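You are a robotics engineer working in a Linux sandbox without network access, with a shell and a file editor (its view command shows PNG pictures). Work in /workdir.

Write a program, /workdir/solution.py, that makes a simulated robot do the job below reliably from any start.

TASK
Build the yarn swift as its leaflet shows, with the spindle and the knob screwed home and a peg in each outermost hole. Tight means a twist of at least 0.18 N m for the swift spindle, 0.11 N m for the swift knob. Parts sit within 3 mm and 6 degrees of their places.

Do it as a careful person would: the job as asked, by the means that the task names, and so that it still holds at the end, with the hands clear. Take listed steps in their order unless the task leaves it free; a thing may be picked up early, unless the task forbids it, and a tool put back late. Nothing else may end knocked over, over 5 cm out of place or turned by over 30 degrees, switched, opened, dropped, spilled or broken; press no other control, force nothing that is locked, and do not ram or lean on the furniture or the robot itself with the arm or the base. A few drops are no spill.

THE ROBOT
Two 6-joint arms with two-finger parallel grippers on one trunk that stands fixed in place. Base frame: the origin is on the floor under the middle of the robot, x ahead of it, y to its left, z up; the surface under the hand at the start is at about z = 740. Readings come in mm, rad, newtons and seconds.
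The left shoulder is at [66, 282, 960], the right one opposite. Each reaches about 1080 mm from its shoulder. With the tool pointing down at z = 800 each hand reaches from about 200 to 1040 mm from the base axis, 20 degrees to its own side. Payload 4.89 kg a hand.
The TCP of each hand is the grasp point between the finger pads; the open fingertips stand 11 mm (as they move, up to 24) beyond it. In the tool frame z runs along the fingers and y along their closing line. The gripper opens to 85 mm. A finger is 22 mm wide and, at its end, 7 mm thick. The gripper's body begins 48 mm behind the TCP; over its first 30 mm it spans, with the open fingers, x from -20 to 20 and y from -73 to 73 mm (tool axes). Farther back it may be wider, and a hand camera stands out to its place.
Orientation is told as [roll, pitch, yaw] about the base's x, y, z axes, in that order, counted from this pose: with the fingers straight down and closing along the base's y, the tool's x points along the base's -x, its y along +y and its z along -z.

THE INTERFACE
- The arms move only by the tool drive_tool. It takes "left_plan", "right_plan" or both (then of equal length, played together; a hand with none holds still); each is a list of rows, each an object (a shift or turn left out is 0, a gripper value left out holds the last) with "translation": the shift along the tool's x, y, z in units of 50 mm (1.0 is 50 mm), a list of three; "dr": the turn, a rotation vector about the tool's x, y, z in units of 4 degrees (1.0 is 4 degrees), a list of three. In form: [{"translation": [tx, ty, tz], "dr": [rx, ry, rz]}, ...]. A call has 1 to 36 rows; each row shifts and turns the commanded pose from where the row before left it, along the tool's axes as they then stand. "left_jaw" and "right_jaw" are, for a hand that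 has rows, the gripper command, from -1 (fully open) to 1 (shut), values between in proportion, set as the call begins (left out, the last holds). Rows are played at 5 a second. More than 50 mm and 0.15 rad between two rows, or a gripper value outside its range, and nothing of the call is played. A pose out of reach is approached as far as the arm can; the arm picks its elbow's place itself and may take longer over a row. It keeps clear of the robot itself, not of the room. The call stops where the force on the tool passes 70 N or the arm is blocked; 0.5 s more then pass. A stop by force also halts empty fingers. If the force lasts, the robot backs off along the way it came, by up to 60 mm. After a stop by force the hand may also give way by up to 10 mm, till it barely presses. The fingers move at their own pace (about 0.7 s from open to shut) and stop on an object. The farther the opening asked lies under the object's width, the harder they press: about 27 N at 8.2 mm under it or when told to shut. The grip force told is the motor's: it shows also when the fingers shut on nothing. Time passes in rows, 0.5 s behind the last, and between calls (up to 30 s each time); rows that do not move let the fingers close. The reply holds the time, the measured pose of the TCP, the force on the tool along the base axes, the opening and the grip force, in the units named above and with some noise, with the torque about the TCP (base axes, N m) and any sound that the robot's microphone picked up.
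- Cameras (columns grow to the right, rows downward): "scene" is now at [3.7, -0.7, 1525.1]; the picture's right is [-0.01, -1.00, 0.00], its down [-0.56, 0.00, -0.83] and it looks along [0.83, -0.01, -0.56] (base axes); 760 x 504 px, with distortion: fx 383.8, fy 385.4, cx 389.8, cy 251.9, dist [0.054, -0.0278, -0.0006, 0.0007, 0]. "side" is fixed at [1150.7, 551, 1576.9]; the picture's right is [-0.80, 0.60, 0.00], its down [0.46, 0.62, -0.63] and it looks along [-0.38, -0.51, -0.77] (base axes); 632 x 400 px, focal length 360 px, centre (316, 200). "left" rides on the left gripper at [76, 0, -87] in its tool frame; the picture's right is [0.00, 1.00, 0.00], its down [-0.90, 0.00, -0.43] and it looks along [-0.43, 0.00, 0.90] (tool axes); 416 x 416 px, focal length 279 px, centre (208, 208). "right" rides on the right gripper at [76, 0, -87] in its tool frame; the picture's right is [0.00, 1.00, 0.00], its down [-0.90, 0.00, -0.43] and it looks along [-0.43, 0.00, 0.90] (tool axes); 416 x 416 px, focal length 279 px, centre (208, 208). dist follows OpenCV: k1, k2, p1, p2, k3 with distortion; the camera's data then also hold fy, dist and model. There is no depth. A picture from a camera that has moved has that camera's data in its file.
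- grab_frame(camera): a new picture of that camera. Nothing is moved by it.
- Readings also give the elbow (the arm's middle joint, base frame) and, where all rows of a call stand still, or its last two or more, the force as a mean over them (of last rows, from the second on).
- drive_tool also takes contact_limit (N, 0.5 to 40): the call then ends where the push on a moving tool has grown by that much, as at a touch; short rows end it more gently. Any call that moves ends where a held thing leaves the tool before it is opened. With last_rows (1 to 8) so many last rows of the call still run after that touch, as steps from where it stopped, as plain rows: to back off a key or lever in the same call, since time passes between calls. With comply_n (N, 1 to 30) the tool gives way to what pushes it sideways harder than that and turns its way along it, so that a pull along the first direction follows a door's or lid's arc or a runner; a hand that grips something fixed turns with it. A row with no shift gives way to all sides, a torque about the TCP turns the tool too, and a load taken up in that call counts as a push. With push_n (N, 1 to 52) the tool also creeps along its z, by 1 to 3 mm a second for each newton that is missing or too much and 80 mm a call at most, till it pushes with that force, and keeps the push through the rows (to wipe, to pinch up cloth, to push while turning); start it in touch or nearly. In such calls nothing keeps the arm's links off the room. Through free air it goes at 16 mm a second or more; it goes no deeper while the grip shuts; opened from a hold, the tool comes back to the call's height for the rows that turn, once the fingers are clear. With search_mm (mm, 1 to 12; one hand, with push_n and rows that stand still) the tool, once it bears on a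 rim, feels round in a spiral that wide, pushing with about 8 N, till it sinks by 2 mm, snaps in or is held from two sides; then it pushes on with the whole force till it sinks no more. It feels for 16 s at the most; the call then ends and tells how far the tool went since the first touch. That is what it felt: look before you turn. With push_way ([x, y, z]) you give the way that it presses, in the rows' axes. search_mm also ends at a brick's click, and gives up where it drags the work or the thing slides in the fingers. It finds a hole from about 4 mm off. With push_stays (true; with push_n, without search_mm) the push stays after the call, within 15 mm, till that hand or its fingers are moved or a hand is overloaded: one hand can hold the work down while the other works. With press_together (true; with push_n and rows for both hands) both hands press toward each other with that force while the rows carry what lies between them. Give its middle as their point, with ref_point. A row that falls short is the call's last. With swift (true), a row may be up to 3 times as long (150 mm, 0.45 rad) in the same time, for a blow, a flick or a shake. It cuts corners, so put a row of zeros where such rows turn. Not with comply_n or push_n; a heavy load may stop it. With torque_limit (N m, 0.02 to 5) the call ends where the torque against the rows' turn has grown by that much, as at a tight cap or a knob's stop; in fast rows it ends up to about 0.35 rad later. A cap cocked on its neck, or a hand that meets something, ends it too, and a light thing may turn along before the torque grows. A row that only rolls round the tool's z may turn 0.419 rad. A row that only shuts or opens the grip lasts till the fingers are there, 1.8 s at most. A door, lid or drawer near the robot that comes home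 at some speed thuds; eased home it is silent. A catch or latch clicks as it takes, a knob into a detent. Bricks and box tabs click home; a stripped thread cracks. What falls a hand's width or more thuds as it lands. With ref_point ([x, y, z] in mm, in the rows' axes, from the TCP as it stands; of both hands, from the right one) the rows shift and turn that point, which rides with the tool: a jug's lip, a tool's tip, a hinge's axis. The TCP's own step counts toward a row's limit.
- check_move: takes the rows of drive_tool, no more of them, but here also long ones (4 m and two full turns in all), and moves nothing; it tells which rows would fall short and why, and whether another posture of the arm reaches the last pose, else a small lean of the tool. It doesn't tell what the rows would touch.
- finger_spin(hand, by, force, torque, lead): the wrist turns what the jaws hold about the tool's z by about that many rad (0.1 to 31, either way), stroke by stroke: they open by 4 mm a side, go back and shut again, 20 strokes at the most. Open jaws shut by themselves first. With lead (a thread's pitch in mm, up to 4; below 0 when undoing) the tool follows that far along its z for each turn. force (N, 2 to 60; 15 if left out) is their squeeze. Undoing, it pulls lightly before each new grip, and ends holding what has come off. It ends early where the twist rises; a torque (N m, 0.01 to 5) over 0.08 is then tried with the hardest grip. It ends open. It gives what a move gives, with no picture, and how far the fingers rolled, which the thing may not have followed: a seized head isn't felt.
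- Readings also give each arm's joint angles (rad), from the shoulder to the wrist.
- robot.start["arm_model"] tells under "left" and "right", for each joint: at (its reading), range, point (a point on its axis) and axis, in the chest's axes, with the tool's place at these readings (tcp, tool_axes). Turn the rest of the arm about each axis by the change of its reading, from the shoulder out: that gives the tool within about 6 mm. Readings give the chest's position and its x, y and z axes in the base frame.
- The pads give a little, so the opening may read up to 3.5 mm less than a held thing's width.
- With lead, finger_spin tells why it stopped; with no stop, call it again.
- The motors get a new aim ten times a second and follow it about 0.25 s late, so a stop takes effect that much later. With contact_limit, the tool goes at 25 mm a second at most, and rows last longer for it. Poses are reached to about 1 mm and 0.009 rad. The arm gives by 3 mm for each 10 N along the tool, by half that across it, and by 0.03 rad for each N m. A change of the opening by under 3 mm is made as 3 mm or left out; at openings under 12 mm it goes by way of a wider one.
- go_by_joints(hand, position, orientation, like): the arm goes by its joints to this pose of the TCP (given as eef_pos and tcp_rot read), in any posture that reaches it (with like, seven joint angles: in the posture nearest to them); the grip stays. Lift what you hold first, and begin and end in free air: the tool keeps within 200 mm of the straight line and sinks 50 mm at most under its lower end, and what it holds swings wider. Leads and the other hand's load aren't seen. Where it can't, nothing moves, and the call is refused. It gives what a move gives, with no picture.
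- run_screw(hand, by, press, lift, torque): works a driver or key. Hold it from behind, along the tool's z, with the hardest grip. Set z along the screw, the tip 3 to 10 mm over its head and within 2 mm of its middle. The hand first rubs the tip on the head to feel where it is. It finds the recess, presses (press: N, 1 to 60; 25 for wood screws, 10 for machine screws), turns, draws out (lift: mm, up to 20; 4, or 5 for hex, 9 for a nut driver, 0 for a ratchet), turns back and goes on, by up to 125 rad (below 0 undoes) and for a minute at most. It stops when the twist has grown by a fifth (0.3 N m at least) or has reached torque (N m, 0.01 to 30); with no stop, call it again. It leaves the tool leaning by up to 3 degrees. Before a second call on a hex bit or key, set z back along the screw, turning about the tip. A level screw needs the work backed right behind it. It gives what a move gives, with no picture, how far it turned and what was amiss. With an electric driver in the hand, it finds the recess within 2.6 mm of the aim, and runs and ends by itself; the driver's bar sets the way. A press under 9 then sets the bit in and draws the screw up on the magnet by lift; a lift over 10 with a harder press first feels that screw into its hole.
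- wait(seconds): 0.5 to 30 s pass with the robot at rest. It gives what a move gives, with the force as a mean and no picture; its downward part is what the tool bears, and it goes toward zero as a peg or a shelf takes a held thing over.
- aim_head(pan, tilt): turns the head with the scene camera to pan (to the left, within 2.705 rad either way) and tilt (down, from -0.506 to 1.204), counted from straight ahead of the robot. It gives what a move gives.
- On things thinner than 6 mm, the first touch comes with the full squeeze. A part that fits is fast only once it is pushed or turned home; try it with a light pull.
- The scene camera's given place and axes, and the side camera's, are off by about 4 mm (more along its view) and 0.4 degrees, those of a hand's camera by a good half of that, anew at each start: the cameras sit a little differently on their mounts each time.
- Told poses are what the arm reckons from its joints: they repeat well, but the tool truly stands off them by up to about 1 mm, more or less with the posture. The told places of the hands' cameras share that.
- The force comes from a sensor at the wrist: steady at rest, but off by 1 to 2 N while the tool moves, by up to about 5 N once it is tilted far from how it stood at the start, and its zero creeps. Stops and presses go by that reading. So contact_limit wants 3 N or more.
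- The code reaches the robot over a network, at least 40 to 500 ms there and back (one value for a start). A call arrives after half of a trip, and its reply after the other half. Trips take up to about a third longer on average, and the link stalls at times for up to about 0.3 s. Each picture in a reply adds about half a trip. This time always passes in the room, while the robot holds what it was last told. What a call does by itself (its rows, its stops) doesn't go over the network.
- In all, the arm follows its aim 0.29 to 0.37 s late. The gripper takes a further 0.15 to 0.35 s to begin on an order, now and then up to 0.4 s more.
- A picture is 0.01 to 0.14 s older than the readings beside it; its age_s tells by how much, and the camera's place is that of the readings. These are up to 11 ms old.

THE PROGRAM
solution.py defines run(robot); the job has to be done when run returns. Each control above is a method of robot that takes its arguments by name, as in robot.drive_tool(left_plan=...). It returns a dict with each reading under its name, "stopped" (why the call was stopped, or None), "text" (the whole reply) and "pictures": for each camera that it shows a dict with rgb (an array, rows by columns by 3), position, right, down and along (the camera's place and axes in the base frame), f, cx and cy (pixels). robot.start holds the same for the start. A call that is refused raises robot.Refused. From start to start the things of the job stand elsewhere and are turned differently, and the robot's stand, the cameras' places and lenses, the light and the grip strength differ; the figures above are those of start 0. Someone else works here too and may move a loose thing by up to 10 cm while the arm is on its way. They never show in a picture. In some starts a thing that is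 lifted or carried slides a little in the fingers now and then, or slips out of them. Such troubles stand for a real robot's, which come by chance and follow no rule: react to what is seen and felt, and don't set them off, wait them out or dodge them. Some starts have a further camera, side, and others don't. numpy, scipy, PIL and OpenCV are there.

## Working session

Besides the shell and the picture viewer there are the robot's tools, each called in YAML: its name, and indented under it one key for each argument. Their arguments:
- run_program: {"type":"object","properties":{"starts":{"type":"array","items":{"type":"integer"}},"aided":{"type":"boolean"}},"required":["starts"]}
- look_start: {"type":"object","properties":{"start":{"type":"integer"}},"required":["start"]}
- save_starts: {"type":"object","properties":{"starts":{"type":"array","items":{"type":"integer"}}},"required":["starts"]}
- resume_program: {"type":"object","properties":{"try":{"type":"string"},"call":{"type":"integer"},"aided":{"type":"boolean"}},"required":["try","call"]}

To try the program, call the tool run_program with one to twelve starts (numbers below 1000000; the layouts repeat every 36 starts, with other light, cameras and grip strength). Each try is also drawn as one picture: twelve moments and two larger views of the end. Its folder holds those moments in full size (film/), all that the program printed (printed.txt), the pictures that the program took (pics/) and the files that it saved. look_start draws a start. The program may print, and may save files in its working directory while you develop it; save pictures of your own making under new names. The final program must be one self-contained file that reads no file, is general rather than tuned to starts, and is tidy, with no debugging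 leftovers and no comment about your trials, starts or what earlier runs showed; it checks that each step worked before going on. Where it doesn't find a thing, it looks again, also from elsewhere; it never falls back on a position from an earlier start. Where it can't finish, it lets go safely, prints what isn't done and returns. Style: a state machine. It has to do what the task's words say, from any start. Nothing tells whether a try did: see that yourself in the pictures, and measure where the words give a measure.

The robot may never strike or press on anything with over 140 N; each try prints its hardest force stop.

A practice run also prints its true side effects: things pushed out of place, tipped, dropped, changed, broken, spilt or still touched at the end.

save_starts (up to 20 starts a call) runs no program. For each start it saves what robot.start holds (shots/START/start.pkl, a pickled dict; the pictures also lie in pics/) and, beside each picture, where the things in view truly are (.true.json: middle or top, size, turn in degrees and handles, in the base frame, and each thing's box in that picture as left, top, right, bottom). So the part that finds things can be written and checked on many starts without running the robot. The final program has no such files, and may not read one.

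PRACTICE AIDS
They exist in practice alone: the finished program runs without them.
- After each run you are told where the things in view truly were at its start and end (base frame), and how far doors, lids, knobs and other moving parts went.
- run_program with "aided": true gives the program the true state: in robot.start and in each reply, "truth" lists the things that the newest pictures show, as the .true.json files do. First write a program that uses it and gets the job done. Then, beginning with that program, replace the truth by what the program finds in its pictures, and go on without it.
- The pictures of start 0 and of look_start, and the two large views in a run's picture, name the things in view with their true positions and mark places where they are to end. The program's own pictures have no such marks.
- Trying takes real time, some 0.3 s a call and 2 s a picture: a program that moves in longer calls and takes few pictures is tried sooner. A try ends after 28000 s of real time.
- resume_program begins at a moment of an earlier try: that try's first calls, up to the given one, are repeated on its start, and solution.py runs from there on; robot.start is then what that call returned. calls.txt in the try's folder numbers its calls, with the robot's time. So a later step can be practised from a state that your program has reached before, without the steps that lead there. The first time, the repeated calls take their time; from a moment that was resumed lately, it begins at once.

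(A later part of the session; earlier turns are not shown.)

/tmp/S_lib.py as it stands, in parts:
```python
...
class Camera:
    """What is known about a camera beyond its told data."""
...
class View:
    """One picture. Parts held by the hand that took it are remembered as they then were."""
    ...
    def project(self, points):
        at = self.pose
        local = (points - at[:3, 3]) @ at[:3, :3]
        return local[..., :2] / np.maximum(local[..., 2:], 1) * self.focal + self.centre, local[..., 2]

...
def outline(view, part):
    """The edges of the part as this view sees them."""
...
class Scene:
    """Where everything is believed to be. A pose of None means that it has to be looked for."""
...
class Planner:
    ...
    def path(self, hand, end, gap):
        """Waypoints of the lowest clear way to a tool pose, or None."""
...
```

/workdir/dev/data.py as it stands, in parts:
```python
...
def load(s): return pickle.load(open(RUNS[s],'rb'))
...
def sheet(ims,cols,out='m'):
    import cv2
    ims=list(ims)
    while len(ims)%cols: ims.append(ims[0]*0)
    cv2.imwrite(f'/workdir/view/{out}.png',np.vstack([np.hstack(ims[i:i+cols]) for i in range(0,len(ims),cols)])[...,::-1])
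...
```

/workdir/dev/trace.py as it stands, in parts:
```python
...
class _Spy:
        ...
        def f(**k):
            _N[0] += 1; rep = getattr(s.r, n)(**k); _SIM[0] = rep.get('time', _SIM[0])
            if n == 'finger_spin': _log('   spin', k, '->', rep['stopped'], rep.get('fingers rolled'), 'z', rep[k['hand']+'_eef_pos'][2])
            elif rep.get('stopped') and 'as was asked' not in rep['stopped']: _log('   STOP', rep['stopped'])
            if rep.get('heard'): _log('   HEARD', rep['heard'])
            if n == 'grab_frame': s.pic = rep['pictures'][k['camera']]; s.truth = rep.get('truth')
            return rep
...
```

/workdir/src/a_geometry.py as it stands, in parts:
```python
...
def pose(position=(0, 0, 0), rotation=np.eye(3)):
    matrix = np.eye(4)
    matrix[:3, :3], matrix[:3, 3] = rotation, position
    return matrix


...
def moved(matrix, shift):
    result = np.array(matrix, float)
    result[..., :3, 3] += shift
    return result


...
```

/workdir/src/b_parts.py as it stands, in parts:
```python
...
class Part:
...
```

```bash
cd /workdir && cut -c1-230 runs/019_start4/trace.txt | head -190
```

```text
[c0 v0 t0 cpu0] == SURVEY
[c22 v9 t30 cpu2] calibrated left [-0.7  2.6 -0.6] [ 0.1  0.3 -0.1]
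[c41 v18 t60 cpu3] calibrated right [-0.2  0.4  0. ] [ 0.   0.1 -0.1]
[c41 v18 t60 cpu14] survey swift foot [ 796. -192.  759.] t180; cross foot [811. 169. 758.] t0; arm [790. 318. 757.] t0; arm [789. 393. 756.] t180; peg [ 747. -272.  811.] t0; peg [ 847. -271.  811.] t1; peg [ 797. -271.  811.] t1
[c41 v18 t60 cpu14] == CLEAR_SITE
[c41 v18 t60 cpu14] site [743.9  -7.9 757.9] tilt0.2 yaw90.7 []
[c41 v18 t60 cpu14] == FOOT
[c45 v20 t81 cpu15]  located swift foot [809.4 169.4 757.5] tilt0.0 yaw70.7  | truth-est [1.6 0.6 0.5] tilt0 yaw-109.0
[c45 v20 t81 cpu15]  pick swift foot left lean0 cost0.6 open56 grip [ 0.   0.  16.5] goal [743.9  -7.9 757.9] tilt0.2 yaw90.7
[c52 v21 t100 cpu15]  picked gap 40.0
[c54 v22 t102 cpu15]   grip change [-1.6  0.3 -0.1] [ 0.  -0.3 -0.1] score 0.77  | truth-est [-0.   1.5  0.6] tilt0 yaw-89.0
[c56 v22 t106 cpu15]   aimed err [ 0.1 -0.3  1. ] at [743.9  -7.9 761.9]
[c57 v22 t108 cpu15]   lower to 751.9: touched True z 757.3
[c64 v24 t119 cpu16]  located swift foot [744.3  -7.5 757.8] tilt0.0 yaw90.9  | truth-est [-0.3  0.5  0.2] tilt0 yaw-89.0
[c64 v24 t119 cpu16] == CROSS_FOOT
[c68 v26 t128 cpu17]  located cross foot [ 792.  -191.8  758.2] tilt180.0 yaw1.2  | truth-est [ 6.   0.8 -0.2] tilt180 yaw1.0
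[c68 v26 t128 cpu17]  pick cross foot right lean0 cost2.6 open56 grip [35.   0.  18.5] goal [744.3  -7.5 763.3] tilt180.0 yaw0.9
[c76 v27 t151 cpu17]  picked gap 40.0
[c80 v29 t156 cpu17]   grip change [0.2 0.4 0.1] [0.  0.4 0.2] score 0.92  | truth-est [ 1.7  0.  -1. ] tilt180 yaw1.0
[c80 v29 t156 cpu17]   swift 0.62 [742.2  -6.7 757.4] tilt0.1 yaw90.9  | truth-est [ 1.8 -0.3  0.6] tilt0 yaw-89.0
[c82 v29 t159 cpu17]   aimed err [ 0.3  0.2 -0.2] at [742.2  -6.7 770.4]
[c83 v29 t162 cpu17]   lower to 761.9: touched False z 761.3
[c83 v29 t162 cpu17]   lower to 761.9: touched False z 761.3
[c90 v31 t172 cpu18]   swift 0.94 [742.5  -7.7 757.4] tilt0.0 yaw90.9  | truth-est [1.5 0.7 0.6] tilt0 yaw-89.0
[c90 v31 t172 cpu18]  height_in_seat cross foot 0.4  | truth-est [ 1.8 -0.3  0.6] tilt0 yaw-89.0
[c90 v31 t172 cpu18] == SPINDLE
[c96 v34 t186 cpu18]  located spindle [ 634.5 -226.   763.7] tilt89.6 yaw-96.6  | truth-est [ 1.5 -0.   0.3] tilt90 yaw82.0
[c96 v34 t186 cpu19]  pick spindle right lean-45 cost4.1 open46 grip [-12.1   0.   14.6] goal [742.5  -7.6 801.9] tilt0.0 yaw0.9
[c102 v35 t201 cpu19]  picked gap 28.8
[c106 v37 t207 cpu19]   grip change [-0.5  0.3  0. ] [ 0.3 -0.  -0.3] score 0.81  | truth-est [ 0.2 -0.6  0.5] tilt1 yaw165.0
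[c106 v37 t207 cpu19]   swift 0.88 [742.   -6.9 757.3] tilt0.2 yaw90.9  | truth-est [ 2.  -0.1  0.7] tilt0 yaw-89.0
[c107 v37 t209 cpu19]   aimed err [-0.1  0.3 -0.2] at [742.   -6.8 814.8]
[c108 v37 t212 cpu19]   lower to 804.8: touched True z 810.3
[c113 v39 t216 cpu20]   grip change [-0.4 -0.2  0.2] [ 0.1  0.2 -0.1] score 0.86  | truth-est [-0.8  0.   0.7] tilt1 yaw164.0
[c113 v39 t216 cpu20]   swift 0.87 [742.   -7.  757.4] tilt0.3 yaw90.8  | truth-est [2.  0.  0.6] tilt0 yaw-89.0
[c116 v39 t221 cpu20]   aimed err [ 0.1 -0.3  0.2] at [743.2  -6.8 814.9]
[c117 v39 t223 cpu20]   lower to 804.9: touched True z 810.1
[c119 v39 t226 cpu20]   aimed err [-0.6  0.4 -0.3] at [742.4  -5.6 814.9]
[c120 v39 t228 cpu20]   lower to 804.9: touched True z 810.7
[c122 v39 t231 cpu20]   aimed err [-0.  -0.5 -0.7] at [741.   -6.1 814.9]
[c123 v39 t233 cpu20]   lower to 804.9: touched True z 810.7
[c125 v39 t236 cpu20]   aimed err [ 0.3  0.3 -0.3] at [741.   -7.5 814.9]
[c126 v39 t238 cpu20]   lower to 804.9: touched True z 810.5
[c128 v39 t241 cpu20]   aimed err [-0.3 -0.3 -0. ] at [742.4  -7.9 814.9]
[c129 v39 t243 cpu20]   lower to 804.9: touched True z 810.6
[c134 v41 t248 cpu20]   grip change [-0.1  0.6  0.2] [ 0.   0.2 -0. ] score 0.83  | truth-est [-0.4 -0.7  0.8] tilt0 yaw165.0
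[c134 v41 t248 cpu20]   swift 0.86 [741.9  -6.8 757.6] tilt0.4 yaw90.7  | truth-est [ 2.1 -0.2  0.4] tilt0 yaw-89.0
[c136 v41 t252 cpu20]   aimed err [ 0.4  0.3 -0.3] at [744.1  -6.5 815.1]
[c137 v41 t254 cpu20]   lower to 805.1: touched False z 805.1
[c138 v41 t256 cpu20]   lower to 801.1: touched False z 801.1
[c145 v43 t268 cpu20]   swift 0.90 [741.8  -6.6 758. ] tilt0.4 yaw90.9  | truth-est [ 1.2  0.6 -0. ] tilt0 yaw-89.0
[c145 v43 t268 cpu20]  height_in_seat spindle -1.7  | truth-est [ 1.1  0.5 -0.1] tilt0 yaw165.0
[c145 v43 t268 cpu20] == TIGHTEN_SPINDLE
[c150 v43 t285 cpu22]  pressing right [628.9  -8.8 790.8] tilt134.3 yaw-179.4 off [-0.3 -0.6 -1.5]
[c152 v44 t289 cpu22]   swift 0.83 [743.5  -6.1 757.8] tilt0.3 yaw90.8  | truth-est [-0.5  0.1  0.2] tilt0 yaw-89.0
[c155 v44 t362 cpu23]    spin {'hand': 'left', 'by': 28, 'lead': 1.0, 'torque': 0.27} -> None 18.326 z 799.3
[c156 v44 t430 cpu23]    spin {'hand': 'left', 'by': 20, 'lead': 1.0, 'torque': 0.27} -> None 15.708 z 799.5
[c157 v44 t454 cpu23]    spin {'hand': 'left', 'by': 14, 'lead': 1.0, 'torque': 0.27} -> the twist at the wrist rose to the torque asked for 0.663 z 799.7
[c168 v47 t478 cpu23]   swift 0.81 [744.2  -5.9 757.5] tilt0.3 yaw90.7  | truth-est [-0.2 -0.1  0.5] tilt0 yaw-90.0
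[c168 v47 t478 cpu23]  height_in_seat spindle -1.1  | truth-est [-0.2 -0.3 -4.2] tilt0 yaw-29.0
[c168 v47 t478 cpu23] == LOWER_WASHER
[c172 v49 t485 cpu24]  located washer [682.2  55.5 752.2] tilt0.0 yaw-93.3  | truth-est [-0.2  0.5  0.8] tilt0 yaw-48.0
[c172 v49 t485 cpu34]  pick washer right lean0 cost1.4 open52 grip [ 0.   0.  22.5] goal [744.2  -5.7 800.5] tilt0.3 yaw-104.3
[c180 v50 t513 cpu34]  picked gap 36.0
[c184 v52 t516 cpu34]   grip change [-0.   0.5 -0.9] [ 0.   1.3 -0. ] score 0.87  | truth-est [ 1.9  0.3 -0.1] tilt0 yaw-59.0
[c184 v52 t516 cpu34]   swift 0.87 [741.8  -6.2 757.8] tilt0.2 yaw90.6  | truth-est [2.2 0.2 0.2] tilt0 yaw-90.0
[c185 v52 t518 cpu34]   aimed err [ 0.3  0.3 -0.4] at [741.9  -6.  848.8]
[c186 v52 t521 cpu34]   lower to 838.8: touched False z 838.2
[c187 v52 t526 cpu34]   lower to 799.8: touched False z 800.8
[c194 v54 t538 cpu34]   swift 0.87 [741.9  -6.  758.2] tilt0.2 yaw90.7  | truth-est [ 2.1  0.  -0.2] tilt0 yaw-90.0
[c194 v54 t538 cpu34]  height_in_seat washer -0.5  | truth-est [ 2.1 -0.   0.2] tilt0 yaw-59.0
[c194 v54 t538 cpu34] == LOWER_ARM
[c199 v56 t551 cpu35]  located arm [790.8 318.7 757. ] tilt0.0 yaw0.9  | truth-est [-0.8  0.3  0. ] tilt0 yaw1.0
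[c199 v56 t551 cpu35]  pick arm left lean0 cost0.9 open46 grip [ 0.   0.  18.7] goal [741.9  -5.8 813.2] tilt0.2 yaw-89.3
[c205 v57 t564 cpu35]  picked gap 30.0
[c209 v59 t570 cpu35]   grip change [ 1.3  0.2 -0.2] [ 0.  -0.4 -0. ] score 0.87  | truth-est [-0.3 -0.3  0.1] tilt0 yaw-89.0
[c209 v59 t570 cpu35]   swift 0.59 [743.9  -5.8 757.9] tilt0.2 yaw90.8  | truth-est [ 0.1 -0.2  0.1] tilt0 yaw-90.0
[c211 v59 t573 cpu35]   aimed err [ 0.3  0.1 -0.6] at [743.9  -5.6 852.9]
[c212 v59 t576 cpu35]   lower to 842.9: touched False z 843.2
[c213 v59 t581 cpu35]   lower to 811.9: touched False z 812.4
[c220 v61 t593 cpu36]   swift 0.87 [744.8  -6.2 757.8] tilt0.2 yaw90.6  | truth-est [-0.8  0.2  0.2] tilt0 yaw-90.0
[c220 v61 t593 cpu36]  height_in_seat arm -0.1  | truth-est [ 0.1 -0.4  0.1] tilt0 yaw-89.0
[c220 v61 t593 cpu36] == UPPER_ARM
[c224 v63 t604 cpu37]  located arm [789.8 393.7 757. ] tilt180.0 yaw0.9  | truth-est [-0.8  0.3 -0. ] tilt180 yaw1.0
[c224 v63 t604 cpu37]  pick arm left lean0 cost2.3 open46 grip [-35.    0.   20.7] goal [744.9  -6.  818.3] tilt179.8 yaw0.6
[c230 v64 t614 cpu37]  picked gap 30.0
[c234 v66 t620 cpu37]   grip change [-0.3  0.3  0.6] [ 0.  -0.1 -0.2] score 0.84  | truth-est [-0.6  0.7  1.4] tilt180 yaw0.0
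[c234 v66 t620 cpu37]   swift 0.71 [744.3  -6.2 757.5] tilt0.2 yaw90.5  | truth-est [-0.3  0.2  0.5] tilt0 yaw-90.0 armyaw90.6
[c236 v66 t623 cpu37]   aimed err [ 0.3  0.3 -0.8] at [744.4  -6.1 844.4]
[c237 v66 t626 cpu37]   lower to 834.4: touched False z 835.4
[c238 v66 t630 cpu37]   lower to 816.9: touched False z 816.2
[c245 v68 t641 cpu38]   swift 0.79 [745.   -6.6 757.6] tilt0.2 yaw90.4  | truth-est [-1.   0.6  0.4] tilt0 yaw-90.0 armyaw90.4
[c245 v68 t641 cpu38]  height_in_seat arm 0.1  | truth-est [-0.4  0.1  0.6] tilt0 yaw-90.0
[c245 v68 t641 cpu38] == UPPER_WASHER
[c249 v70 t650 cpu38]  located washer [949.8 188.3 752.4] tilt0.0 yaw98.4  | truth-est [-0.8 -0.3  0.6] tilt0 yaw172.0
[c249 v70 t650 cpu42]  pick washer left lean-8 cost2.6 open52 grip [ 0.   0.  22.5] goal [745.1  -6.4 824.6] tilt0.2 yaw75.4
[c255 v71 t666 cpu42]  picked gap 35.5
[c259 v73 t671 cpu42]   grip change [-0.9  0.8  0.1] [-0.  -0.1 -0. ] score 0.66  | truth-est [-1.4 -0.   1.2] tilt0 yaw149.0
[c259 v73 t671 cpu42]   swift 0.81 [744.4  -6.  757.4] tilt0.2 yaw90.6  | truth-est [-0.4  0.   0.6] tilt0 yaw-90.0 armyaw90.5
[c262 v73 t675 cpu42]   aimed err [-0.1  0.7 -0.6] at [744.6  -5.8 848.4]
[c263 v73 t678 cpu42]   lower to 838.4: touched False z 839.0
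[c264 v73 t681 cpu42]   lower to 823.4: touched False z 823.5
[c271 v75 t692 cpu43]   swift 0.82 [744.1  -5.9 757.3] tilt0.2 yaw90.5  | truth-est [-0.1 -0.1  0.7] tilt0 yaw-90.0 armyaw90.5
[c271 v75 t692 cpu43]  height_in_seat washer -1.2  | truth-est [-0.6  0.8  0.6] tilt0 yaw149.0
[c271 v75 t692 cpu43] == KNOB
[c277 v78 t704 cpu43]  located knob [656.4 145.  759.7] tilt0.0 yaw-56.7  | truth-est [-0.4  0.   0.3] tilt0 yaw-10.0
[c277 v78 t704 cpu45]  pick knob left lean0 cost0.2 open48 grip [ 0.  0. 20.] goal [744.3  -5.6 847.3] tilt0.2 yaw-59.5
[c283 v79 t718 cpu45]  picked gap 31.6
[c287 v81 t723 cpu46]   grip change [-0.4  0.1  0.1] [-0.   0.1  0. ] score 0.84  | truth-est [-1.2  0.   0.6] tilt0 yaw-13.0
[c287 v81 t723 cpu46]   swift 0.91 [744.3  -5.9 757. ] tilt0.3 yaw90.7  | truth-est [-0.3 -0.1  1. ] tilt0 yaw-90.0 armyaw90.4
[c290 v81 t728 cpu46]   aimed err [0.  0.1 0.3] at [744.4  -5.5 855. ]
[c291 v81 t731 cpu46]   lower to 846.0: touched True z 847.5
[c292 v81 t752 cpu46]    spin {'hand': 'left', 'by': 6.283185307179586, 'lead': 1.25, 'torque': 0.17} -> None 6.283 z 866.0
[c298 v83 t762 cpu46]   swift 0.76 [743.6  -5.6 757. ] tilt0.3 yaw90.5  | truth-est [-0.6  0.6  1. ] tilt0 yaw-90.0 armyaw90.4
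[c298 v83 t762 cpu46]  height_in_seat knob -0.0  | truth-est [-1.4  0.5 -0. ] tilt0 yaw-13.0
[c298 v83 t762 cpu46] == TIGHTEN_KNOB
[c303 v83 t778 cpu48]  pressing left [711.8  95.9 784.1] tilt114.6 yaw95.8 off [-0.   0.4  1.7]
[c305 v84 t781 cpu49]   swift 0.86 [741.9  -5.6 757.1] tilt0.4 yaw90.6  | truth-est [1.1 0.6 0.9] tilt0 yaw-90.0 armyaw90.6
[c308 v84 t855 cpu49]    spin {'hand': 'right', 'by': 28, 'lead': 1.25, 'torque': 0.17} -> None 18.326 z 863.9
[c309 v84 t928 cpu49]    spin {'hand': 'right', 'by': 20, 'lead': 1.25, 'torque': 0.17} -> the twist at the wrist rose to the torque asked for 12.985 z 861.8
[c320 v87 t953 cpu49]   swift 0.71 [740.9  -6.7 757.2] tilt0.3 yaw90.1  | truth-est [1.1 0.7 0.8] tilt0 yaw-90.0 armyaw89.8
[c320 v87 t953 cpu50]  height_in_seat knob 1.6  | truth-est [ 1.   0.2 -6.2] tilt0 yaw-3.0
[c320 v87 t953 cpu50] == PEGS
[c324 v89 t963 cpu50]  located peg [ 747.2 -271.8  809.1] tilt0.3 yaw-15.5  | truth-est [ 1.8 -0.2 -3.1] tilt0 yaw-89.0
[c324 v89 t963 cpu53]  pick peg right lean-8 cost0.7 open29 grip [ 1.7  0.  12.7] goal [741.8 148.5 855.3] tilt0.2 yaw-0.2
[c330 v90 t978 cpu53]  picked gap 13.7
[c334 v92 t986 cpu53]   grip change [ 0.4  0.5 -0.4] [-0.1 -0.3 -0. ] score 0.48  | truth-est [ 2.2  2.5 -3.8] tilt0 yaw-74.0
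[c334 v92 t986 cpu53]   swift 0.90 [740.2  -6.9 757.2] tilt0.3 yaw89.6  | truth-est [1.8 0.9 0.8] tilt0 yaw-90.0 armyaw89.1
[c336 v92 t989 cpu53]   aimed err [ 0.5 -0.4 -0.2] at [742.5 148.2 874.6]
[c337 v92 t992 cpu53]   lower to 864.6: touched False z 865.7
[c338 v92 t994 cpu53]   lower to 855.6: touched True z 865.4
[c343 v94 t999 cpu54]   grip change [ 0.9  0.1 -0.2] [-0.1 -0.7  0. ] score 0.54  | truth-est [ 3.6  3.2 -4. ] tilt0 yaw-75.0
[c343 v94 t999 cpu54]   swift 0.95 [742.   -7.  757.2] tilt0.3 yaw89.9  | truth-est [0.  1.  0.8] tilt0 yaw-90.0 armyaw90.1
[c344 v94 t1000 cpu54]   aimed err [ 0.1  0.3 -0.6] at [742.4 147.6 875.2]
[c345 v94 t1004 cpu54]   lower to 865.2: touched False z 866.4
[c346 v94 t1005 cpu54]   lower to 856.2: touched True z 865.9
[c348 v94 t1008 cpu54]   aimed err [-0.2  0.1 -0.1] at [741.6 148.8 875.2]
[c349 v94 t1011 cpu54]   lower to 865.2: touched False z 865.7
[c350 v94 t1012 cpu54]   lower to 856.2: touched True z 865.6
[c354 v94 t1018 cpu54]   aimed err [ 0.1  0.8 -0.4] at [740.2 148.3 875.2]
[c355 v94 t1021 cpu54]   lower to 865.2: touched False z 866.0
[c356 v94 t1022 cpu54]   lower to 856.2: touched True z 865.4
[c358 v94 t1025 cpu54]   aimed err [ 0.2  0.1 -0.4] at [740.2 146.9 875.2]
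[c359 v94 t1028 cpu54]   lower to 865.2: touched False z 864.9
[c360 v94 t1030 cpu54]   lower to 856.2: touched False z 855.9
[c367 v96 t1043 cpu54]   swift 0.71 [741.3  -8.1 757.5] tilt0.3 yaw89.9  | truth-est [0.7 2.1 0.5] tilt0 yaw-90.0 armyaw89.8
[c367 v96 t1043 cpu54]  height_in_seat peg 2.2  | truth-est [1.9 0.8 0.5] tilt0 yaw-74.0
[c367 v96 t1043 cpu54] SETBACK the peg does not sit right
[c386 v104 t1068 cpu55]   swift 0.75 [741.   -6.8 757.7] tilt0.2 yaw89.9  | truth-est [1.  0.8 0.3] tilt0 yaw-90.0 armyaw89.5
[c386 v104 t1068 cpu56] survey peg [742. 149. 861.] t0; peg [ 847. -271.  810.] t1; peg [ 797. -271.  810.] t0; peg [ 897. -270.  810.] t1
[c386 v104 t1068 cpu56] == PEGS
[c390 v106 t1077 cpu57]   swift 0.74 [741.2  -7.6 758.1] tilt0.2 yaw90.0  | truth-est [ 0.8  1.6 -0.1] tilt0 yaw-90.0 armyaw89.9
[c390 v106 t1077 cpu57]  height_in_seat peg 1.8  | truth-est [ 1.3  0.6 -0.1] tilt0 yaw-74.0
[c390 v106 t1077 cpu57] == PEGS
[c394 v108 t1085 cpu57]  located peg [ 847.5 -270.2  809.6] tilt0.3 yaw-6.9  | truth-est [ 1.5  0.2 -3.6] tilt0 yaw-89.0
[c394 v108 t1085 cpu59]  pick peg right lean0 cost0.0 open29 grip [ 0.   0.  22.8] goal [ 741.1 -162.4  856.8] tilt0.0 yaw-0.1
[c400 v109 t1097 cpu59]  picked gap 13.7
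[c404 v111 t1102 cpu59]   grip change [ 0.1 -0.1  0. ] [-0.3 -0.7 -0. ] score 0.74  | truth-est [ 3.4  1.3 -3.3] tilt1 yaw-83.0
[c404 v111 t1102 cpu59]   swift 0.83 [740.4  -6.1 758.1] tilt0.1 yaw90.1  | truth-est [ 1.6  0.1 -0.1] tilt0 yaw-90.0 armyaw89.8
[c405 v111 t1104 cpu59]   aimed err [0.4 0.3 0.1] at [ 740.1 -161.3  875. ]
[c406 v111 t1107 cpu59]   lower to 865.0: touched False z 866.0
[c407 v111 t1108 cpu59]   lower to 856.0: touched True z 865.4
[c412 v113 t1113 cpu59]   grip change [ 0.1 -0.2 -0.1] [-0.3 -0.4 -0. ] score 0.72  | truth-est [ 3.7  1.1 -3.5] tilt1 yaw-83.0
[c412 v113 t1113 cpu59]   swift 0.84 [740.3  -6.2 758.1] tilt0.1 yaw90.1  | truth-est [ 1.7  0.2 -0.1] tilt0 yaw-90.0 armyaw89.6
[c413 v113 t1115 cpu59]   aimed err [ 0.1  0.1 -0.4] at [ 740.8 -161.3  874.9]
[c414 v113 t1118 cpu59]   lower to 864.9: touched False z 865.3
[c415 v113 t1120 cpu59]   lower to 855.9: touched True z 865.4
[c417 v113 t1122 cpu59]   aimed err [ 0.4 -0.3 -0. ] at [ 740.  -160.2  874.9]
[c418 v113 t1126 cpu59]   lower to 864.9: touched False z 865.6
[c419 v113 t1127 cpu59]   lower to 855.9: touched True z 865.3
[c421 v113 t1130 cpu59]   aimed err [ 0.3  0.  -0.6] at [ 738.7 -160.6  874.9]
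[c422 v113 t1133 cpu59]   lower to 864.9: touched False z 866.0
[c423 v113 t1134 cpu59]   lower to 855.9: touched True z 865.5
[c425 v113 t1137 cpu59]   aimed err [ 0.1  0.5 -0.5] at [ 738.7 -162.   874.9]
[c426 v113 t1140 cpu59]   lower to 864.9: touched False z 866.2
[c427 v113 t1141 cpu59]   lower to 855.9: touched True z 865.3
[c429 v113 t1144 cpu59]   aimed err [-0.5  0.4 -0.6] at [ 740.  -162.5  874.9]
[c430 v113 t1147 cpu59]   lower to 864.9: touched False z 865.9
[c431 v113 t1149 cpu59]   lower to 855.9: touched False z 855.4
[c438 v115 t1161 cpu60]   swift 0.80 [740.1  -6.2 758.2] tilt0.1 yaw90.3  | truth-est [ 1.9  0.2 -0.2] tilt0 yaw-90.0 armyaw90.0
[c438 v115 t1161 cpu60]  height_in_seat peg 2.9  | truth-est [ 2.5  0.1 -0.8] tilt0 yaw-80.0
[c438 v115 t1161 cpu60] SETBACK the peg does not sit right
[c456 v123 t1187 cpu61]   swift 0.77 [740.7  -6.6 758.1] tilt0.1 yaw89.9  | truth-est [ 1.3  0.6 -0.1] tilt0 yaw-90.0 armyaw89.7
[c456 v123 t1187 cpu62] survey peg [ 740. -161.  839.] t0; peg [ 798. -271.  810.] t0; peg [ 897. -269.  810.] t1
[c456 v123 t1187 cpu62] == PEGS
[c460 v125 t1195 cpu62]  located peg [ 740.6 -161.5  838.8] tilt0.3 yaw49.8  | truth-est [ 1.4  0.5 17.2] tilt0 yaw-80.0
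[c460 v125 t1195 cpu64]  pick peg right lean0 cost0.0 open29 grip [ 0.   0.  22.8] goal [ 740.2 -161.5  856.7] tilt0.0 yaw44.7
[c466 v126 t1209 cpu64]  picked gap 13.7
[c470 v128 t1213 cpu64]   grip change [0. 0. 0.] [0. 0. 0.] score 0.15  | truth-est [ 3.7  1.4 17.7] tilt0 yaw-85.0
[c470 v128 t1213 cpu65]   swift 0.82 [740.1  -6.1 758.1] tilt0.1 yaw90.1  | truth-est [ 1.9  0.1 -0.1] tilt0 yaw-90.0 armyaw90.0
```

View /workdir/runs/019_start4/film.png

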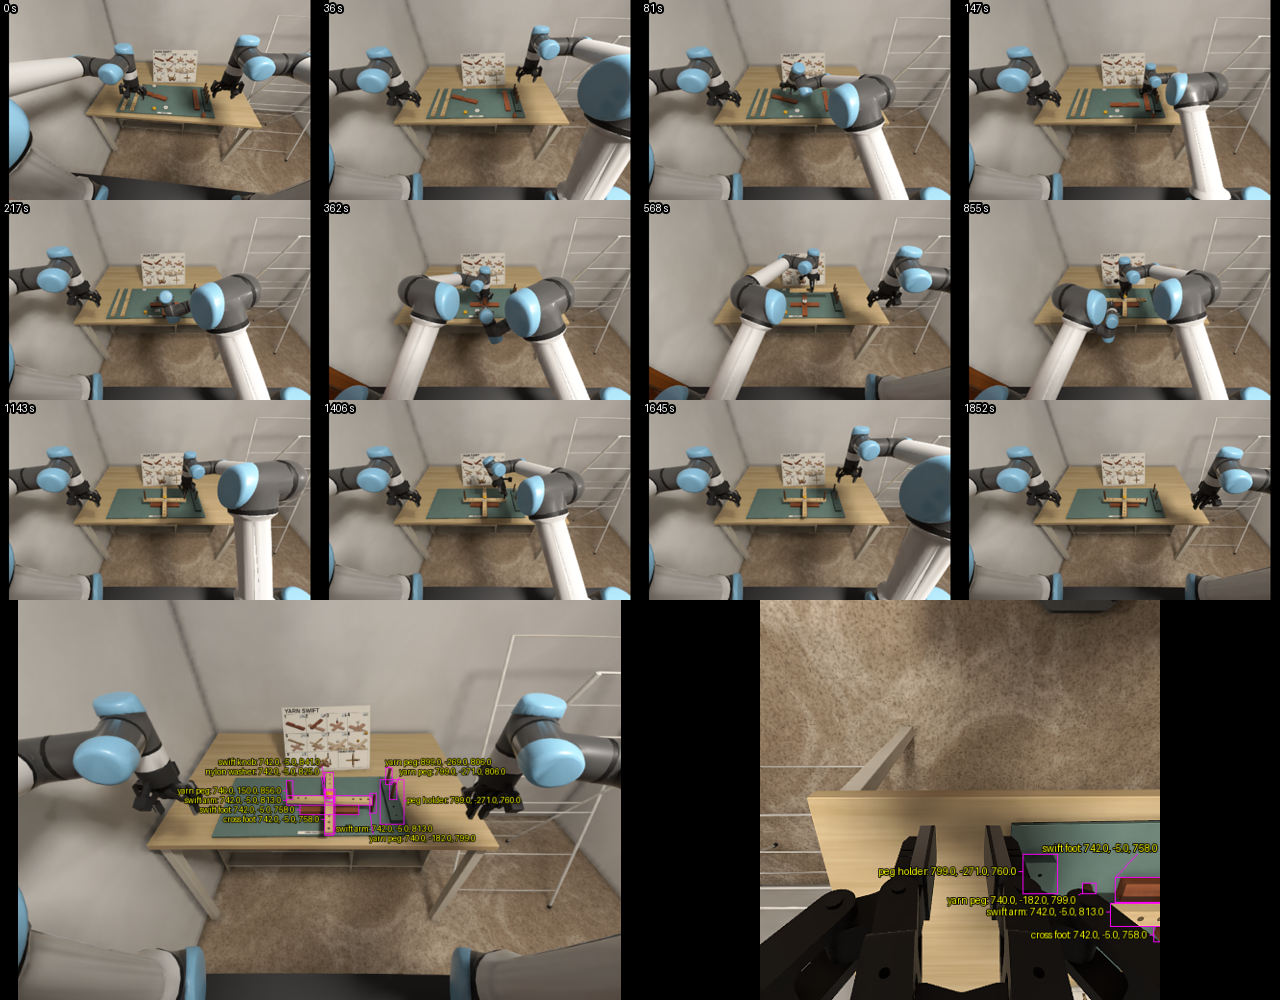

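```bash
cd /workdir && ls -ld --time-style=full-iso runs/01[6789]_* ; for d in runs/018_* runs/019*; do echo $d; ls -l --time-style=full-iso $d | awk '{print $7,$9}' | tr '\n' ' '; echo; ls -ltr --time-style=full-iso $d/pics | awk 'NR==2{print $7,$9} END{print $7,$9,NR}'; tail -1 $d/calls.txt | cut -c1-100; done; nproc; ps aux --sort=-%cpu | head -5
```

```text
drwxr-xr-x 4 agent agent 4096 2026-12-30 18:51:00.743026207 +0000 runs/016_start0
drwxr-xr-x 4 agent agent 4096 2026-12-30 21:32:28.471434820 +0000 runs/017_start1
drwxr-xr-x 4 agent agent 4096 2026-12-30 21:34:52.363440889 +0000 runs/018_start12
drwxr-xr-x 4 agent agent 4096 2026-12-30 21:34:50.851440825 +0000 runs/018_start13
drwxr-xr-x 4 agent agent 4096 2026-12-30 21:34:29.899439941 +0000 runs/018_start17
drwxr-xr-x 4 agent agent 4096 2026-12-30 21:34:31.867440024 +0000 runs/018_start19
drwxr-xr-x 4 agent agent 4096 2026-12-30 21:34:36.903440237 +0000 runs/018_start23
drwxr-xr-x 4 agent agent 4096 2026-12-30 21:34:32.167440037 +0000 runs/018_start27
drwxr-xr-x 4 agent agent 4096 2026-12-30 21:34:47.699440692 +0000 runs/018_start5
drwxr-xr-x 4 agent agent 4096 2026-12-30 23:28:22.239728118 +0000 runs/019_start4
runs/018_start12
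  00:00:00.000000000 calls.txt 21:34:46.579440645 data.pkl 21:34:52.295440886 film 00:00:00.000000000 film.png 21:34:44.696833455 pics 21:33:30.246380484 printed.txt 21:33:29.791421778 solution.py 
00:00:00.000000000 075_right.png
00:00:00.000000000 000_left.json 67
61 120.3 s drive_tool
runs/018_start13
  00:00:00.000000000 calls.txt 21:34:45.107440583 data.pkl 21:34:50.791440822 film 00:00:00.000000000 film.png 21:34:42.992513656 pics 21:33:29.403437390 printed.txt 21:33:29.045247845 solution.py 
00:00:00.000000000 074_right.png
00:00:00.000000000 000_left.json 67
61 116.9 s drive_tool
runs/018_start17
  00:00:00.000000000 calls.txt 21:34:24.155439699 data.pkl 21:34:29.763439935 film 00:00:00.000000000 film.png 21:34:21.949530835 pics 21:33:14.389311782 printed.txt 21:33:14.077439009 solution.py 
00:00:00.000000000 073_right.png
00:00:00.000000000 000_left.json 67
61 107.0 s drive_tool
runs/018_start19
  00:00:00.000000000 calls.txt 21:34:26.083439780 data.pkl 21:34:31.799440021 film 00:00:00.000000000 film.png 21:34:23.869922788 pics 21:33:15.471436802 printed.txt 21:33:15.077976114 solution.py 
00:00:00.000000000 074_right.png
00:00:00.000000000 000_left.json 67
61 109.2 s drive_tool
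runs/018_start23
  00:00:00.000000000 calls.txt 21:34:31.151439994 data.pkl 21:34:36.851440234 film 00:00:00.000000000 film.png 21:34:28.935354371 pics 21:33:15.227998492 printed.txt 21:33:14.918946201 solution.py 
00:00:00.000000000 074_right.png
00:00:00.000000000 000_left.json 67
61 120.6 s drive_tool
runs/018_start27
  00:00:00.000000000 calls.txt 21:34:26.383439793 data.pkl 21:34:32.111440035 film 00:00:00.000000000 film.png 21:34:24.496292946 pics 21:33:14.587436765 printed.txt 21:33:14.269224536 solution.py 
00:00:00.000000000 074_right.png
00:00:00.000000000 000_left.json 67
61 109.4 s drive_tool
runs/018_start5
  00:00:00.000000000 calls.txt 21:34:42.051440454 data.pkl 21:34:47.659440690 film 00:00:00.000000000 film.png 21:34:39.931701456 pics 21:33:29.687437402 printed.txt 21:33:29.222823682 solution.py 
00:00:00.000000000 074_right.png
00:00:00.000000000 000_left.json 67
61 109.7 s drive_tool
runs/019_start4
  00:00:00.000000000 calls.txt 23:28:22.047728110 film 00:00:00.000000000 film.png 23:25:52.508922852 pics 23:27:48.845327532 printed.txt 22:44:13.251714765 solution.py 23:27:48.987726715 trace.pkl 23:27:48.848633635 trace.txt 
00:00:00.000000000 867_right.png
00:00:00.000000000 000_left.json 463
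843 1851.9 s drive_tool
2
USER       PID %CPU %MEM    VSZ   RSS TTY      STAT START   TIME COMMAND
agent     4690  9.0  0.0   6076  3336 ?        S    23:28   0:00 bash /dev/fd/3
root         1  0.1  0.3  65140 13380 ?        S<Ll 09:31   1:25 /process_api --firecracker-init --addr 0.0.0.0:2024 --max-ws-buffer-size 32768 --block-local-connections --log-vsock-port 5002 --control-vsock-port 5001 --listen-vsock-port 2024 --tcp-readiness-only --auth-required
root      4555  0.1  0.0      0     0 ?        I    23:27   0:00 [kdamond.0]
```

```bash
cd /workdir && head -30 runs/019_start4/calls.txt | cut -c1-160; ls runs/019_start4/pics | head; ls -ltr --time-style=full-iso runs/019_start4/pics | grep png | awk '{print $7,$9}' | cut -c1-8,19- | awk 'NR%6==1' | tr '\n' ';'
```

```text
1 1.8 s drive_tool
2 3.6 s drive_tool
3 4.8 s aim_head
4 5.0 s grab_frame
5 7.3 s drive_tool
6 7.5 s grab_frame
7 9.2 s drive_tool
8 9.3 s grab_frame
9 11.5 s drive_tool
10 11.6 s grab_frame
11 13.3 s drive_tool
12 13.5 s grab_frame
13 19.0 s drive_tool
14 19.1 s grab_frame
15 21.7 s drive_tool
16 21.8 s grab_frame
17 24.3 s drive_tool
18 24.5 s grab_frame
19 27.1 s drive_tool
20 27.2 s grab_frame
21 29.8 s drive_tool
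22 29.9 s grab_frame
23 34.2 s drive_tool
24 36.5 s drive_tool
25 36.7 s grab_frame
26 38.4 s drive_tool
27 38.6 s grab_frame
28 40.8 s drive_tool
29 40.9 s grab_frame
30 42.6 s drive_tool
000_left.json
000_left.png
000_right.json
000_right.png
000_scene.json
000_scene.png
000_side.json
000_side.png
004_scene.json
004_scene.png
00:00:00 867_right.png;00:00:00 831_right.png;00:00:00 818_right.png;00:00:00 804_right.png;00:00:00 782_right.png;00:00:00 768_left.png;00:00:00 743_right.png;00:00:00 731_right.png;00:00:00 715_right.png;00:00:00 693_right.png;00:00:00 680_left.png;00:00:00 615_right.png;00:00:00 594_right.png;00:00:00 580_left.png;00:00:00 560_right.png;00:00:00 543_right.png;00:00:00 529_right.png;00:00:00 506_right.png;00:00:00 493_left.png;00:00:00 457_right.png;00:00:00 436_right.png;00:00:00 423_left.png;00:00:00 388_right.png;00:00:00 366_right.png;00:00:00 338_left.png;00:00:00 313_left.png;00:00:00 288_left.png;00:00:00 264_left.png;00:00:00 244_left.png;00:00:00 219_right.png;00:00:00 199_left.png;00:00:00 159_right.png;00:00:00 118_right.png;00:00:00 097_right.png;00:00:00 067_left.png;00:00:00 045_right.png;00:00:00 030_right.png;00:00:00 013_left.png;00:00:00 000_scene.png;
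```

```bash
cd /workdir && df -h . | tail -1; du -sh runs runs/019_start4 runs/019_start4/*; tail -1 runs/019_start4/trace.txt; cat runs/019_start4/pics/030_right.json; ls runs/019_start4/pics | grep png | wc -l; free -m; cut -c1-200 runs/019_start4/trace.txt | sed -n 190,400p | grep -v "aimed\|lower to" | head -60
```

```text
/dev/vda        252G  2.1G   80G   3% /
558M	runs
[c843 v226 t1852 cpu105] end
{"position": [598.6, -268.7, 1133.9], "right": [-0.0012, 1.0, -0.0019], "down": [0.9039, 0.0019, 0.4278], "along": [0.4278, -0.0012, -0.9039], "f": 279.2, "cx": 208.0, "cy": 208.0, "age_s": 0.017}231
               total        used        free      shared  buff/cache   available
Mem:            3984         283        3750          13         149        3701
Swap:              0           0           0
[c470 v128 t1213 cpu65]   swift 0.82 [740.1  -6.1 758.1] tilt0.1 yaw90.1  | truth-est [ 1.9  0.1 -0.1] tilt0 yaw-90.0 armyaw90.0
[c480 v130 t1232 cpu65]   swift 0.80 [740.2  -6.1 758.2] tilt0.1 yaw90.1  | truth-est [ 1.8  0.1 -0.2] tilt0 yaw-90.0 armyaw90.0
[c480 v130 t1232 cpu65]  height_in_seat peg 2.8  | truth-est [ 1.7  0.  -0.8] tilt0 yaw-72.0
[c480 v130 t1232 cpu65] SETBACK the peg does not sit right
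[c498 v138 t1258 cpu66]   swift 0.75 [740.8  -6.8 758. ] tilt0.1 yaw89.9  | truth-est [ 1.2  0.8 -0. ] tilt0 yaw-90.0 armyaw89.7
[c498 v138 t1258 cpu68] survey peg [ 740. -161.  838.] t0; peg [ 798. -271.  810.] t0; peg [ 897. -270.  810.] t1
[c498 v138 t1258 cpu68] == PEGS
[c502 v140 t1267 cpu68]  located peg [ 740.7 -161.5  838.9] tilt0.6 yaw-20.2  | truth-est [ 1.3  0.5 17.1] tilt0 yaw-72.0
[c502 v140 t1267 cpu71]  pick peg right lean0 cost0.1 open29 grip [ 0.   0.  22.8] goal [ 740.2 -161.7  856.7] tilt0.0 yaw-15.3
[c508 v141 t1282 cpu71]  picked gap 13.7
[c512 v143 t1286 cpu71]   grip change [-20.7   1.1  -2.4] [ 0.1 28.7 -0. ] score 0.41  | truth-est [-14.  -11.7  14.7] tilt0 yaw-68.0
[c512 v143 t1286 cpu71]   swift 0.80 [740.4  -5.9 758. ] tilt0.1 yaw90.1  | truth-est [ 1.6 -0.1 -0. ] tilt0 yaw-90.0 armyaw90.0
[c523 v145 t1309 cpu72]   swift 0.81 [740.4  -6.  758.1] tilt0.1 yaw90.2  | truth-est [ 1.6  0.  -0.1] tilt0 yaw-90.0 armyaw90.4
[c523 v145 t1309 cpu72]  height_in_seat peg None  | truth-est [-20.5 -18.2   0.4] tilt40 yaw-64.0
[c523 v145 t1309 cpu72] SETBACK the peg does not sit right
[c541 v153 t1334 cpu73]   swift 0.78 [740.6  -6.6 758.1] tilt0.1 yaw89.8  | truth-est [ 1.4  0.6 -0.1] tilt0 yaw-90.0 armyaw90.1
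[c541 v153 t1334 cpu76] survey peg [ 718. -180.  859.] t40; peg [ 797. -271.  810.] t0; peg [ 897. -270.  810.] t1
[c541 v153 t1334 cpu76] == PEGS
[c545 v155 t1346 cpu77]  located peg [ 717.8 -179.6  858.3] tilt40.0 yaw139.0  | truth-est [ 2.2  0.6 -1.3] tilt40 yaw-64.0
[c545 v155 t1346 cpu79]  pick peg right lean30 cost1.0 open29 grip [-6.   0.  11.2] goal [ 741.2 -161.5  856.7] tilt0.1 yaw-179.9
[c551 v156 t1360 cpu79]  picked gap 13.7
[c555 v158 t1365 cpu79]   grip change [0. 0. 0.] [0. 0. 0.] score 0.00  | truth-est [ 1.6  0.5 -3.2] tilt1 yaw-29.0
[c555 v158 t1365 cpu79]   swift 0.70 [740.5  -5.3 758.1] tilt0.1 yaw89.7  | truth-est [ 1.5 -0.7 -0.1] tilt0 yaw-90.0 armyaw90.3
[c564 v160 t1378 cpu79]   grip change [0. 0. 0.] [0. 0. 0.] score 0.00  | truth-est [ 0.8  0.8 -3.7] tilt1 yaw-29.0
[c564 v160 t1378 cpu80]   swift 0.75 [740.7  -4.9 758.1] tilt0.1 yaw89.8  | truth-est [ 1.3 -1.1 -0.1] tilt0 yaw-90.0 armyaw90.3
[c587 v162 t1416 cpu80]   grip change [0. 0. 0.] [0. 0. 0.] score 0.00  | truth-est [ 1.   0.7 -3.8] tilt1 yaw-30.0
[c587 v162 t1416 cpu80]   swift 0.72 [740.8  -5.1 758.1] tilt0.1 yaw89.8  | truth-est [ 1.2 -0.9 -0.1] tilt0 yaw-90.0 armyaw90.2
[c622 v164 t1479 cpu80]   swift 0.79 [740.2  -5.4 758.1] tilt0.1 yaw90.3  | truth-est [ 1.8 -0.6 -0.1] tilt0 yaw-90.0 armyaw89.8
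[c622 v164 t1479 cpu80]  height_in_seat peg 2.6  | truth-est [-0.5  0.  -0.9] tilt0 yaw-32.0
[c622 v164 t1479 cpu80] SETBACK the peg does not sit right
[c640 v172 t1502 cpu81]   swift 0.76 [740.3  -6.3 758.1] tilt0.1 yaw90.0  | truth-est [ 1.7  0.3 -0.1] tilt0 yaw-90.0 armyaw89.7
[c640 v172 t1502 cpu84] survey peg [ 739. -160.  837.] t0; peg [ 797. -271.  809.] t0; peg [ 897. -269.  810.] t0
[c640 v172 t1502 cpu84] == PEGS
[c644 v174 t1512 cpu85]  located peg [ 739.4 -160.4  838.6] tilt0.6 yaw-37.3  | truth-est [ 1.6  0.4 17.4] tilt0 yaw-32.0
[c644 v174 t1512 cpu87]  pick peg right lean0 cost0.1 open29 grip [ 0.   0.  22.8] goal [ 739.6 -161.1  856.9] tilt0.1 yaw-30.3
[c650 v175 t1526 cpu87]  picked gap 13.9
[c654 v177 t1530 cpu87]   grip change [0. 0. 0.] [0. 0. 0.] score 0.16  | truth-est [ 2.5  1.2 17.3] tilt0 yaw-24.0
[c654 v177 t1530 cpu88]   swift 0.77 [740.2  -5.5 758. ] tilt0.1 yaw90.1  | truth-est [ 1.8 -0.5 -0. ] tilt0 yaw-90.0 armyaw89.8
[c664 v179 t1549 cpu88]   swift 0.81 [740.2  -5.5 758.1] tilt0.1 yaw90.2  | truth-est [ 1.8 -0.5 -0.1] tilt0 yaw-90.0 armyaw89.9
[c664 v179 t1549 cpu88]  height_in_seat peg 2.7  | truth-est [ 1.3  0.3 -0.8] tilt0 yaw-24.0
[c664 v179 t1549 cpu88] SETBACK the peg does not sit right
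[c683 v187 t1576 cpu89]   swift 0.74 [740.4  -6.2 758.1] tilt0.1 yaw90.0  | truth-est [ 1.6  0.2 -0.1] tilt0 yaw-90.0 armyaw89.7
[c683 v187 t1576 cpu91] survey peg [ 739. -160.  838.] t0; peg [ 797. -271.  810.] t0; peg [ 897. -269.  810.] t0
[c683 v187 t1576 cpu91] == PEGS
[c687 v189 t1585 cpu91]  located peg [ 739.3 -160.5  838.7] tilt0.5 yaw-56.4  | truth-est [ 1.7  0.5 17.3] tilt0 yaw-24.0
[c687 v189 t1585 cpu94]  pick peg right lean0 cost0.1 open29 grip [ 0.   0.  22.8] goal [ 739.6 -161.   856.9] tilt0.1 yaw-60.3
[c693 v190 t1600 cpu94]  picked gap 13.7
[c697 v192 t1604 cpu94]   grip change [0. 0. 0.] [0. 0. 0.] score 0.16  | truth-est [ 3.1  0.3 17.2] tilt1 yaw-28.0
[c697 v192 t1604 cpu94]   swift 0.83 [740.   -5.7 758.2] tilt0.1 yaw90.2  | truth-est [ 2.  -0.3 -0.2] tilt0 yaw-90.0 armyaw89.9
[c709 v194 t1625 cpu95]   swift 0.80 [740.1  -5.5 758.3] tilt0.1 yaw90.2  | truth-est [ 1.9 -0.5 -0.3] tilt0 yaw-90.0 armyaw89.8
[c709 v194 t1625 cpu95]  height_in_seat peg 2.8  | truth-est [ 1.3  0.5 -0.9] tilt0 yaw-46.0
[c709 v194 t1625 cpu95] SETBACK the peg does not sit right
[c727 v202 t1651 cpu96]   swift 0.73 [740.6  -6.2 758.1] tilt0.1 yaw89.9  | truth-est [ 1.4  0.2 -0.1] tilt0 yaw-90.0 armyaw89.7
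[c727 v202 t1651 cpu97] survey peg [ 739. -160.  828.] t1; peg [ 797. -271.  810.] t0; peg [ 897. -269.  810.] t0
[c727 v202 t1651 cpu97] == PEGS
[c731 v204 t1660 cpu98]  located peg [ 739.6 -160.5  840. ] tilt0.7 yaw38.1  | truth-est [ 1.4  0.5 16. ] tilt0 yaw-46.0
[c731 v204 t1660 cpu100]  pick peg right lean0 cost0.1 open29 grip [ 0.   0.  22.8] goal [ 739.6 -161.   856.8] tilt0.2 yaw44.7
[c737 v205 t1674 cpu100]  picked gap 13.7
[c741 v207 t1678 cpu100]   grip change [0. 0. 0.] [0. 0. 0.] score 0.13  | truth-est [ 3.3  1.3 16.2] tilt1 yaw-40.0
[c741 v207 t1678 cpu100]   swift 0.79 [740.5  -5.7 758.1] tilt0.1 yaw90.1  | truth-est [ 1.5 -0.3 -0.1] tilt0 yaw-90.0 armyaw89.7
```

```bash
cd /workdir
cat > dev/tr.py <<'E'
import pickle,glob,json,sys,numpy as np,cv2
sys.path.insert(0,'/workdir/dev'); import data
class H:
    pass
class Run:
    def __init__(s,S,name):
        s.S=S; s.dir=glob.glob('/workdir/runs/'+name)[0]; d=pickle.load(open(s.dir+'/trace.pkl','rb')); s.v=d['views']; s.snaps=d['snaps']
        s.files=[f for f in sorted(glob.glob(s.dir+'/pics/*.png'),key=lambda f:int(f.split('/')[-1].split('_')[0])) if not f.split('/')[-1].startswith('000') and 'scene' not in f]
        s.files=s.files[len(s.files)-len(s.v):]
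        s.cams={c:S.Camera() for c in('left','right')}
    def scene(s,i):
        sc=s.S.Scene()
        for p,at in zip(sc.parts+[sc.holder,sc.board],s.v[i]['poses']): p.pose=at
        sc.leaflet.pose=sc.board.pose; sc.built=[sc.parts[k] for k in s.v[i]['built']]; return sc
    def view(s,i,sc=None):
        v=s.v[i]; sc=sc or s.scene(i); f=s.files[i]; pic=json.load(open(f[:-3]+'json')); pic['rgb']=cv2.imread(f)[...,::-1]
        if 'pic' in v: pic.update({k:x for k,x in v['pic'].items() if k!='rgb'})
        cam=s.cams[v['cam']]; cam.correction=v['corr']
        if 'green' in v: cam.green,cam.brightness=v['green']
        h=H(); h.tool,h.gap=v['tool'],v['gap']; h.held=sc.parts[v['held']] if v['held'] is not None else None
        return s.S.View(pic,cam,sc.board,h)
def wire(S,view,parts,sc=4,about=None,size=110,color=(0,255,255)):
    im=cv2.resize(view.rgb.clip(0,255).astype(np.uint8),None,fx=sc,fy=sc,interpolation=cv2.INTER_CUBIC)
    for p in parts:
        for e in S.outline(view,p):
            for a in view.project(e.points)[0] if len(e.points) else []:
                cv2.circle(im,tuple(int(round(((c+.5)*sc-.5)*8)) for c in a),8,color,-1,cv2.LINE_AA,3)
    if about is not None:
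        c=((view.project(np.array(about,float))[0]+.5)*sc).astype(int); h=size*sc//2
        im=np.pad(im,((h,h),(h,h),(0,0))); c=np.clip(c,0,416*sc); im=im[c[1]:c[1]+2*h,c[0]:c[0]+2*h]
    return im
E
cat > /tmp/a.py <<'E'
import sys; sys.path.insert(0,'/workdir/dev')
from tr import *
S=data.lib(); R=Run(S,'019*')
ims=[]
for i,z in((87,806.4),(88,806.4),(113,856.4),(114,856.4),(110,None),(109,None)):
    sc=R.scene(i+1 if z else i); v=R.view(i)
    if z==806.4: p=S.Part('p',S.PEG,S.pose((747.2,-271.8,z)))
    elif z: p=S.Part('p',S.PEG,S.pose((740.3,-161.2,z)))
    else: p=sc.parts[R.v[i]['held']]; p.pose=S.moved(p.pose,-3.3*S.UP)
    ims.append(wire(S,v,[p],3,p.position,150))
data.sheet(ims,3)
E
python /tmp/a.py
```

```text
(no output)
```

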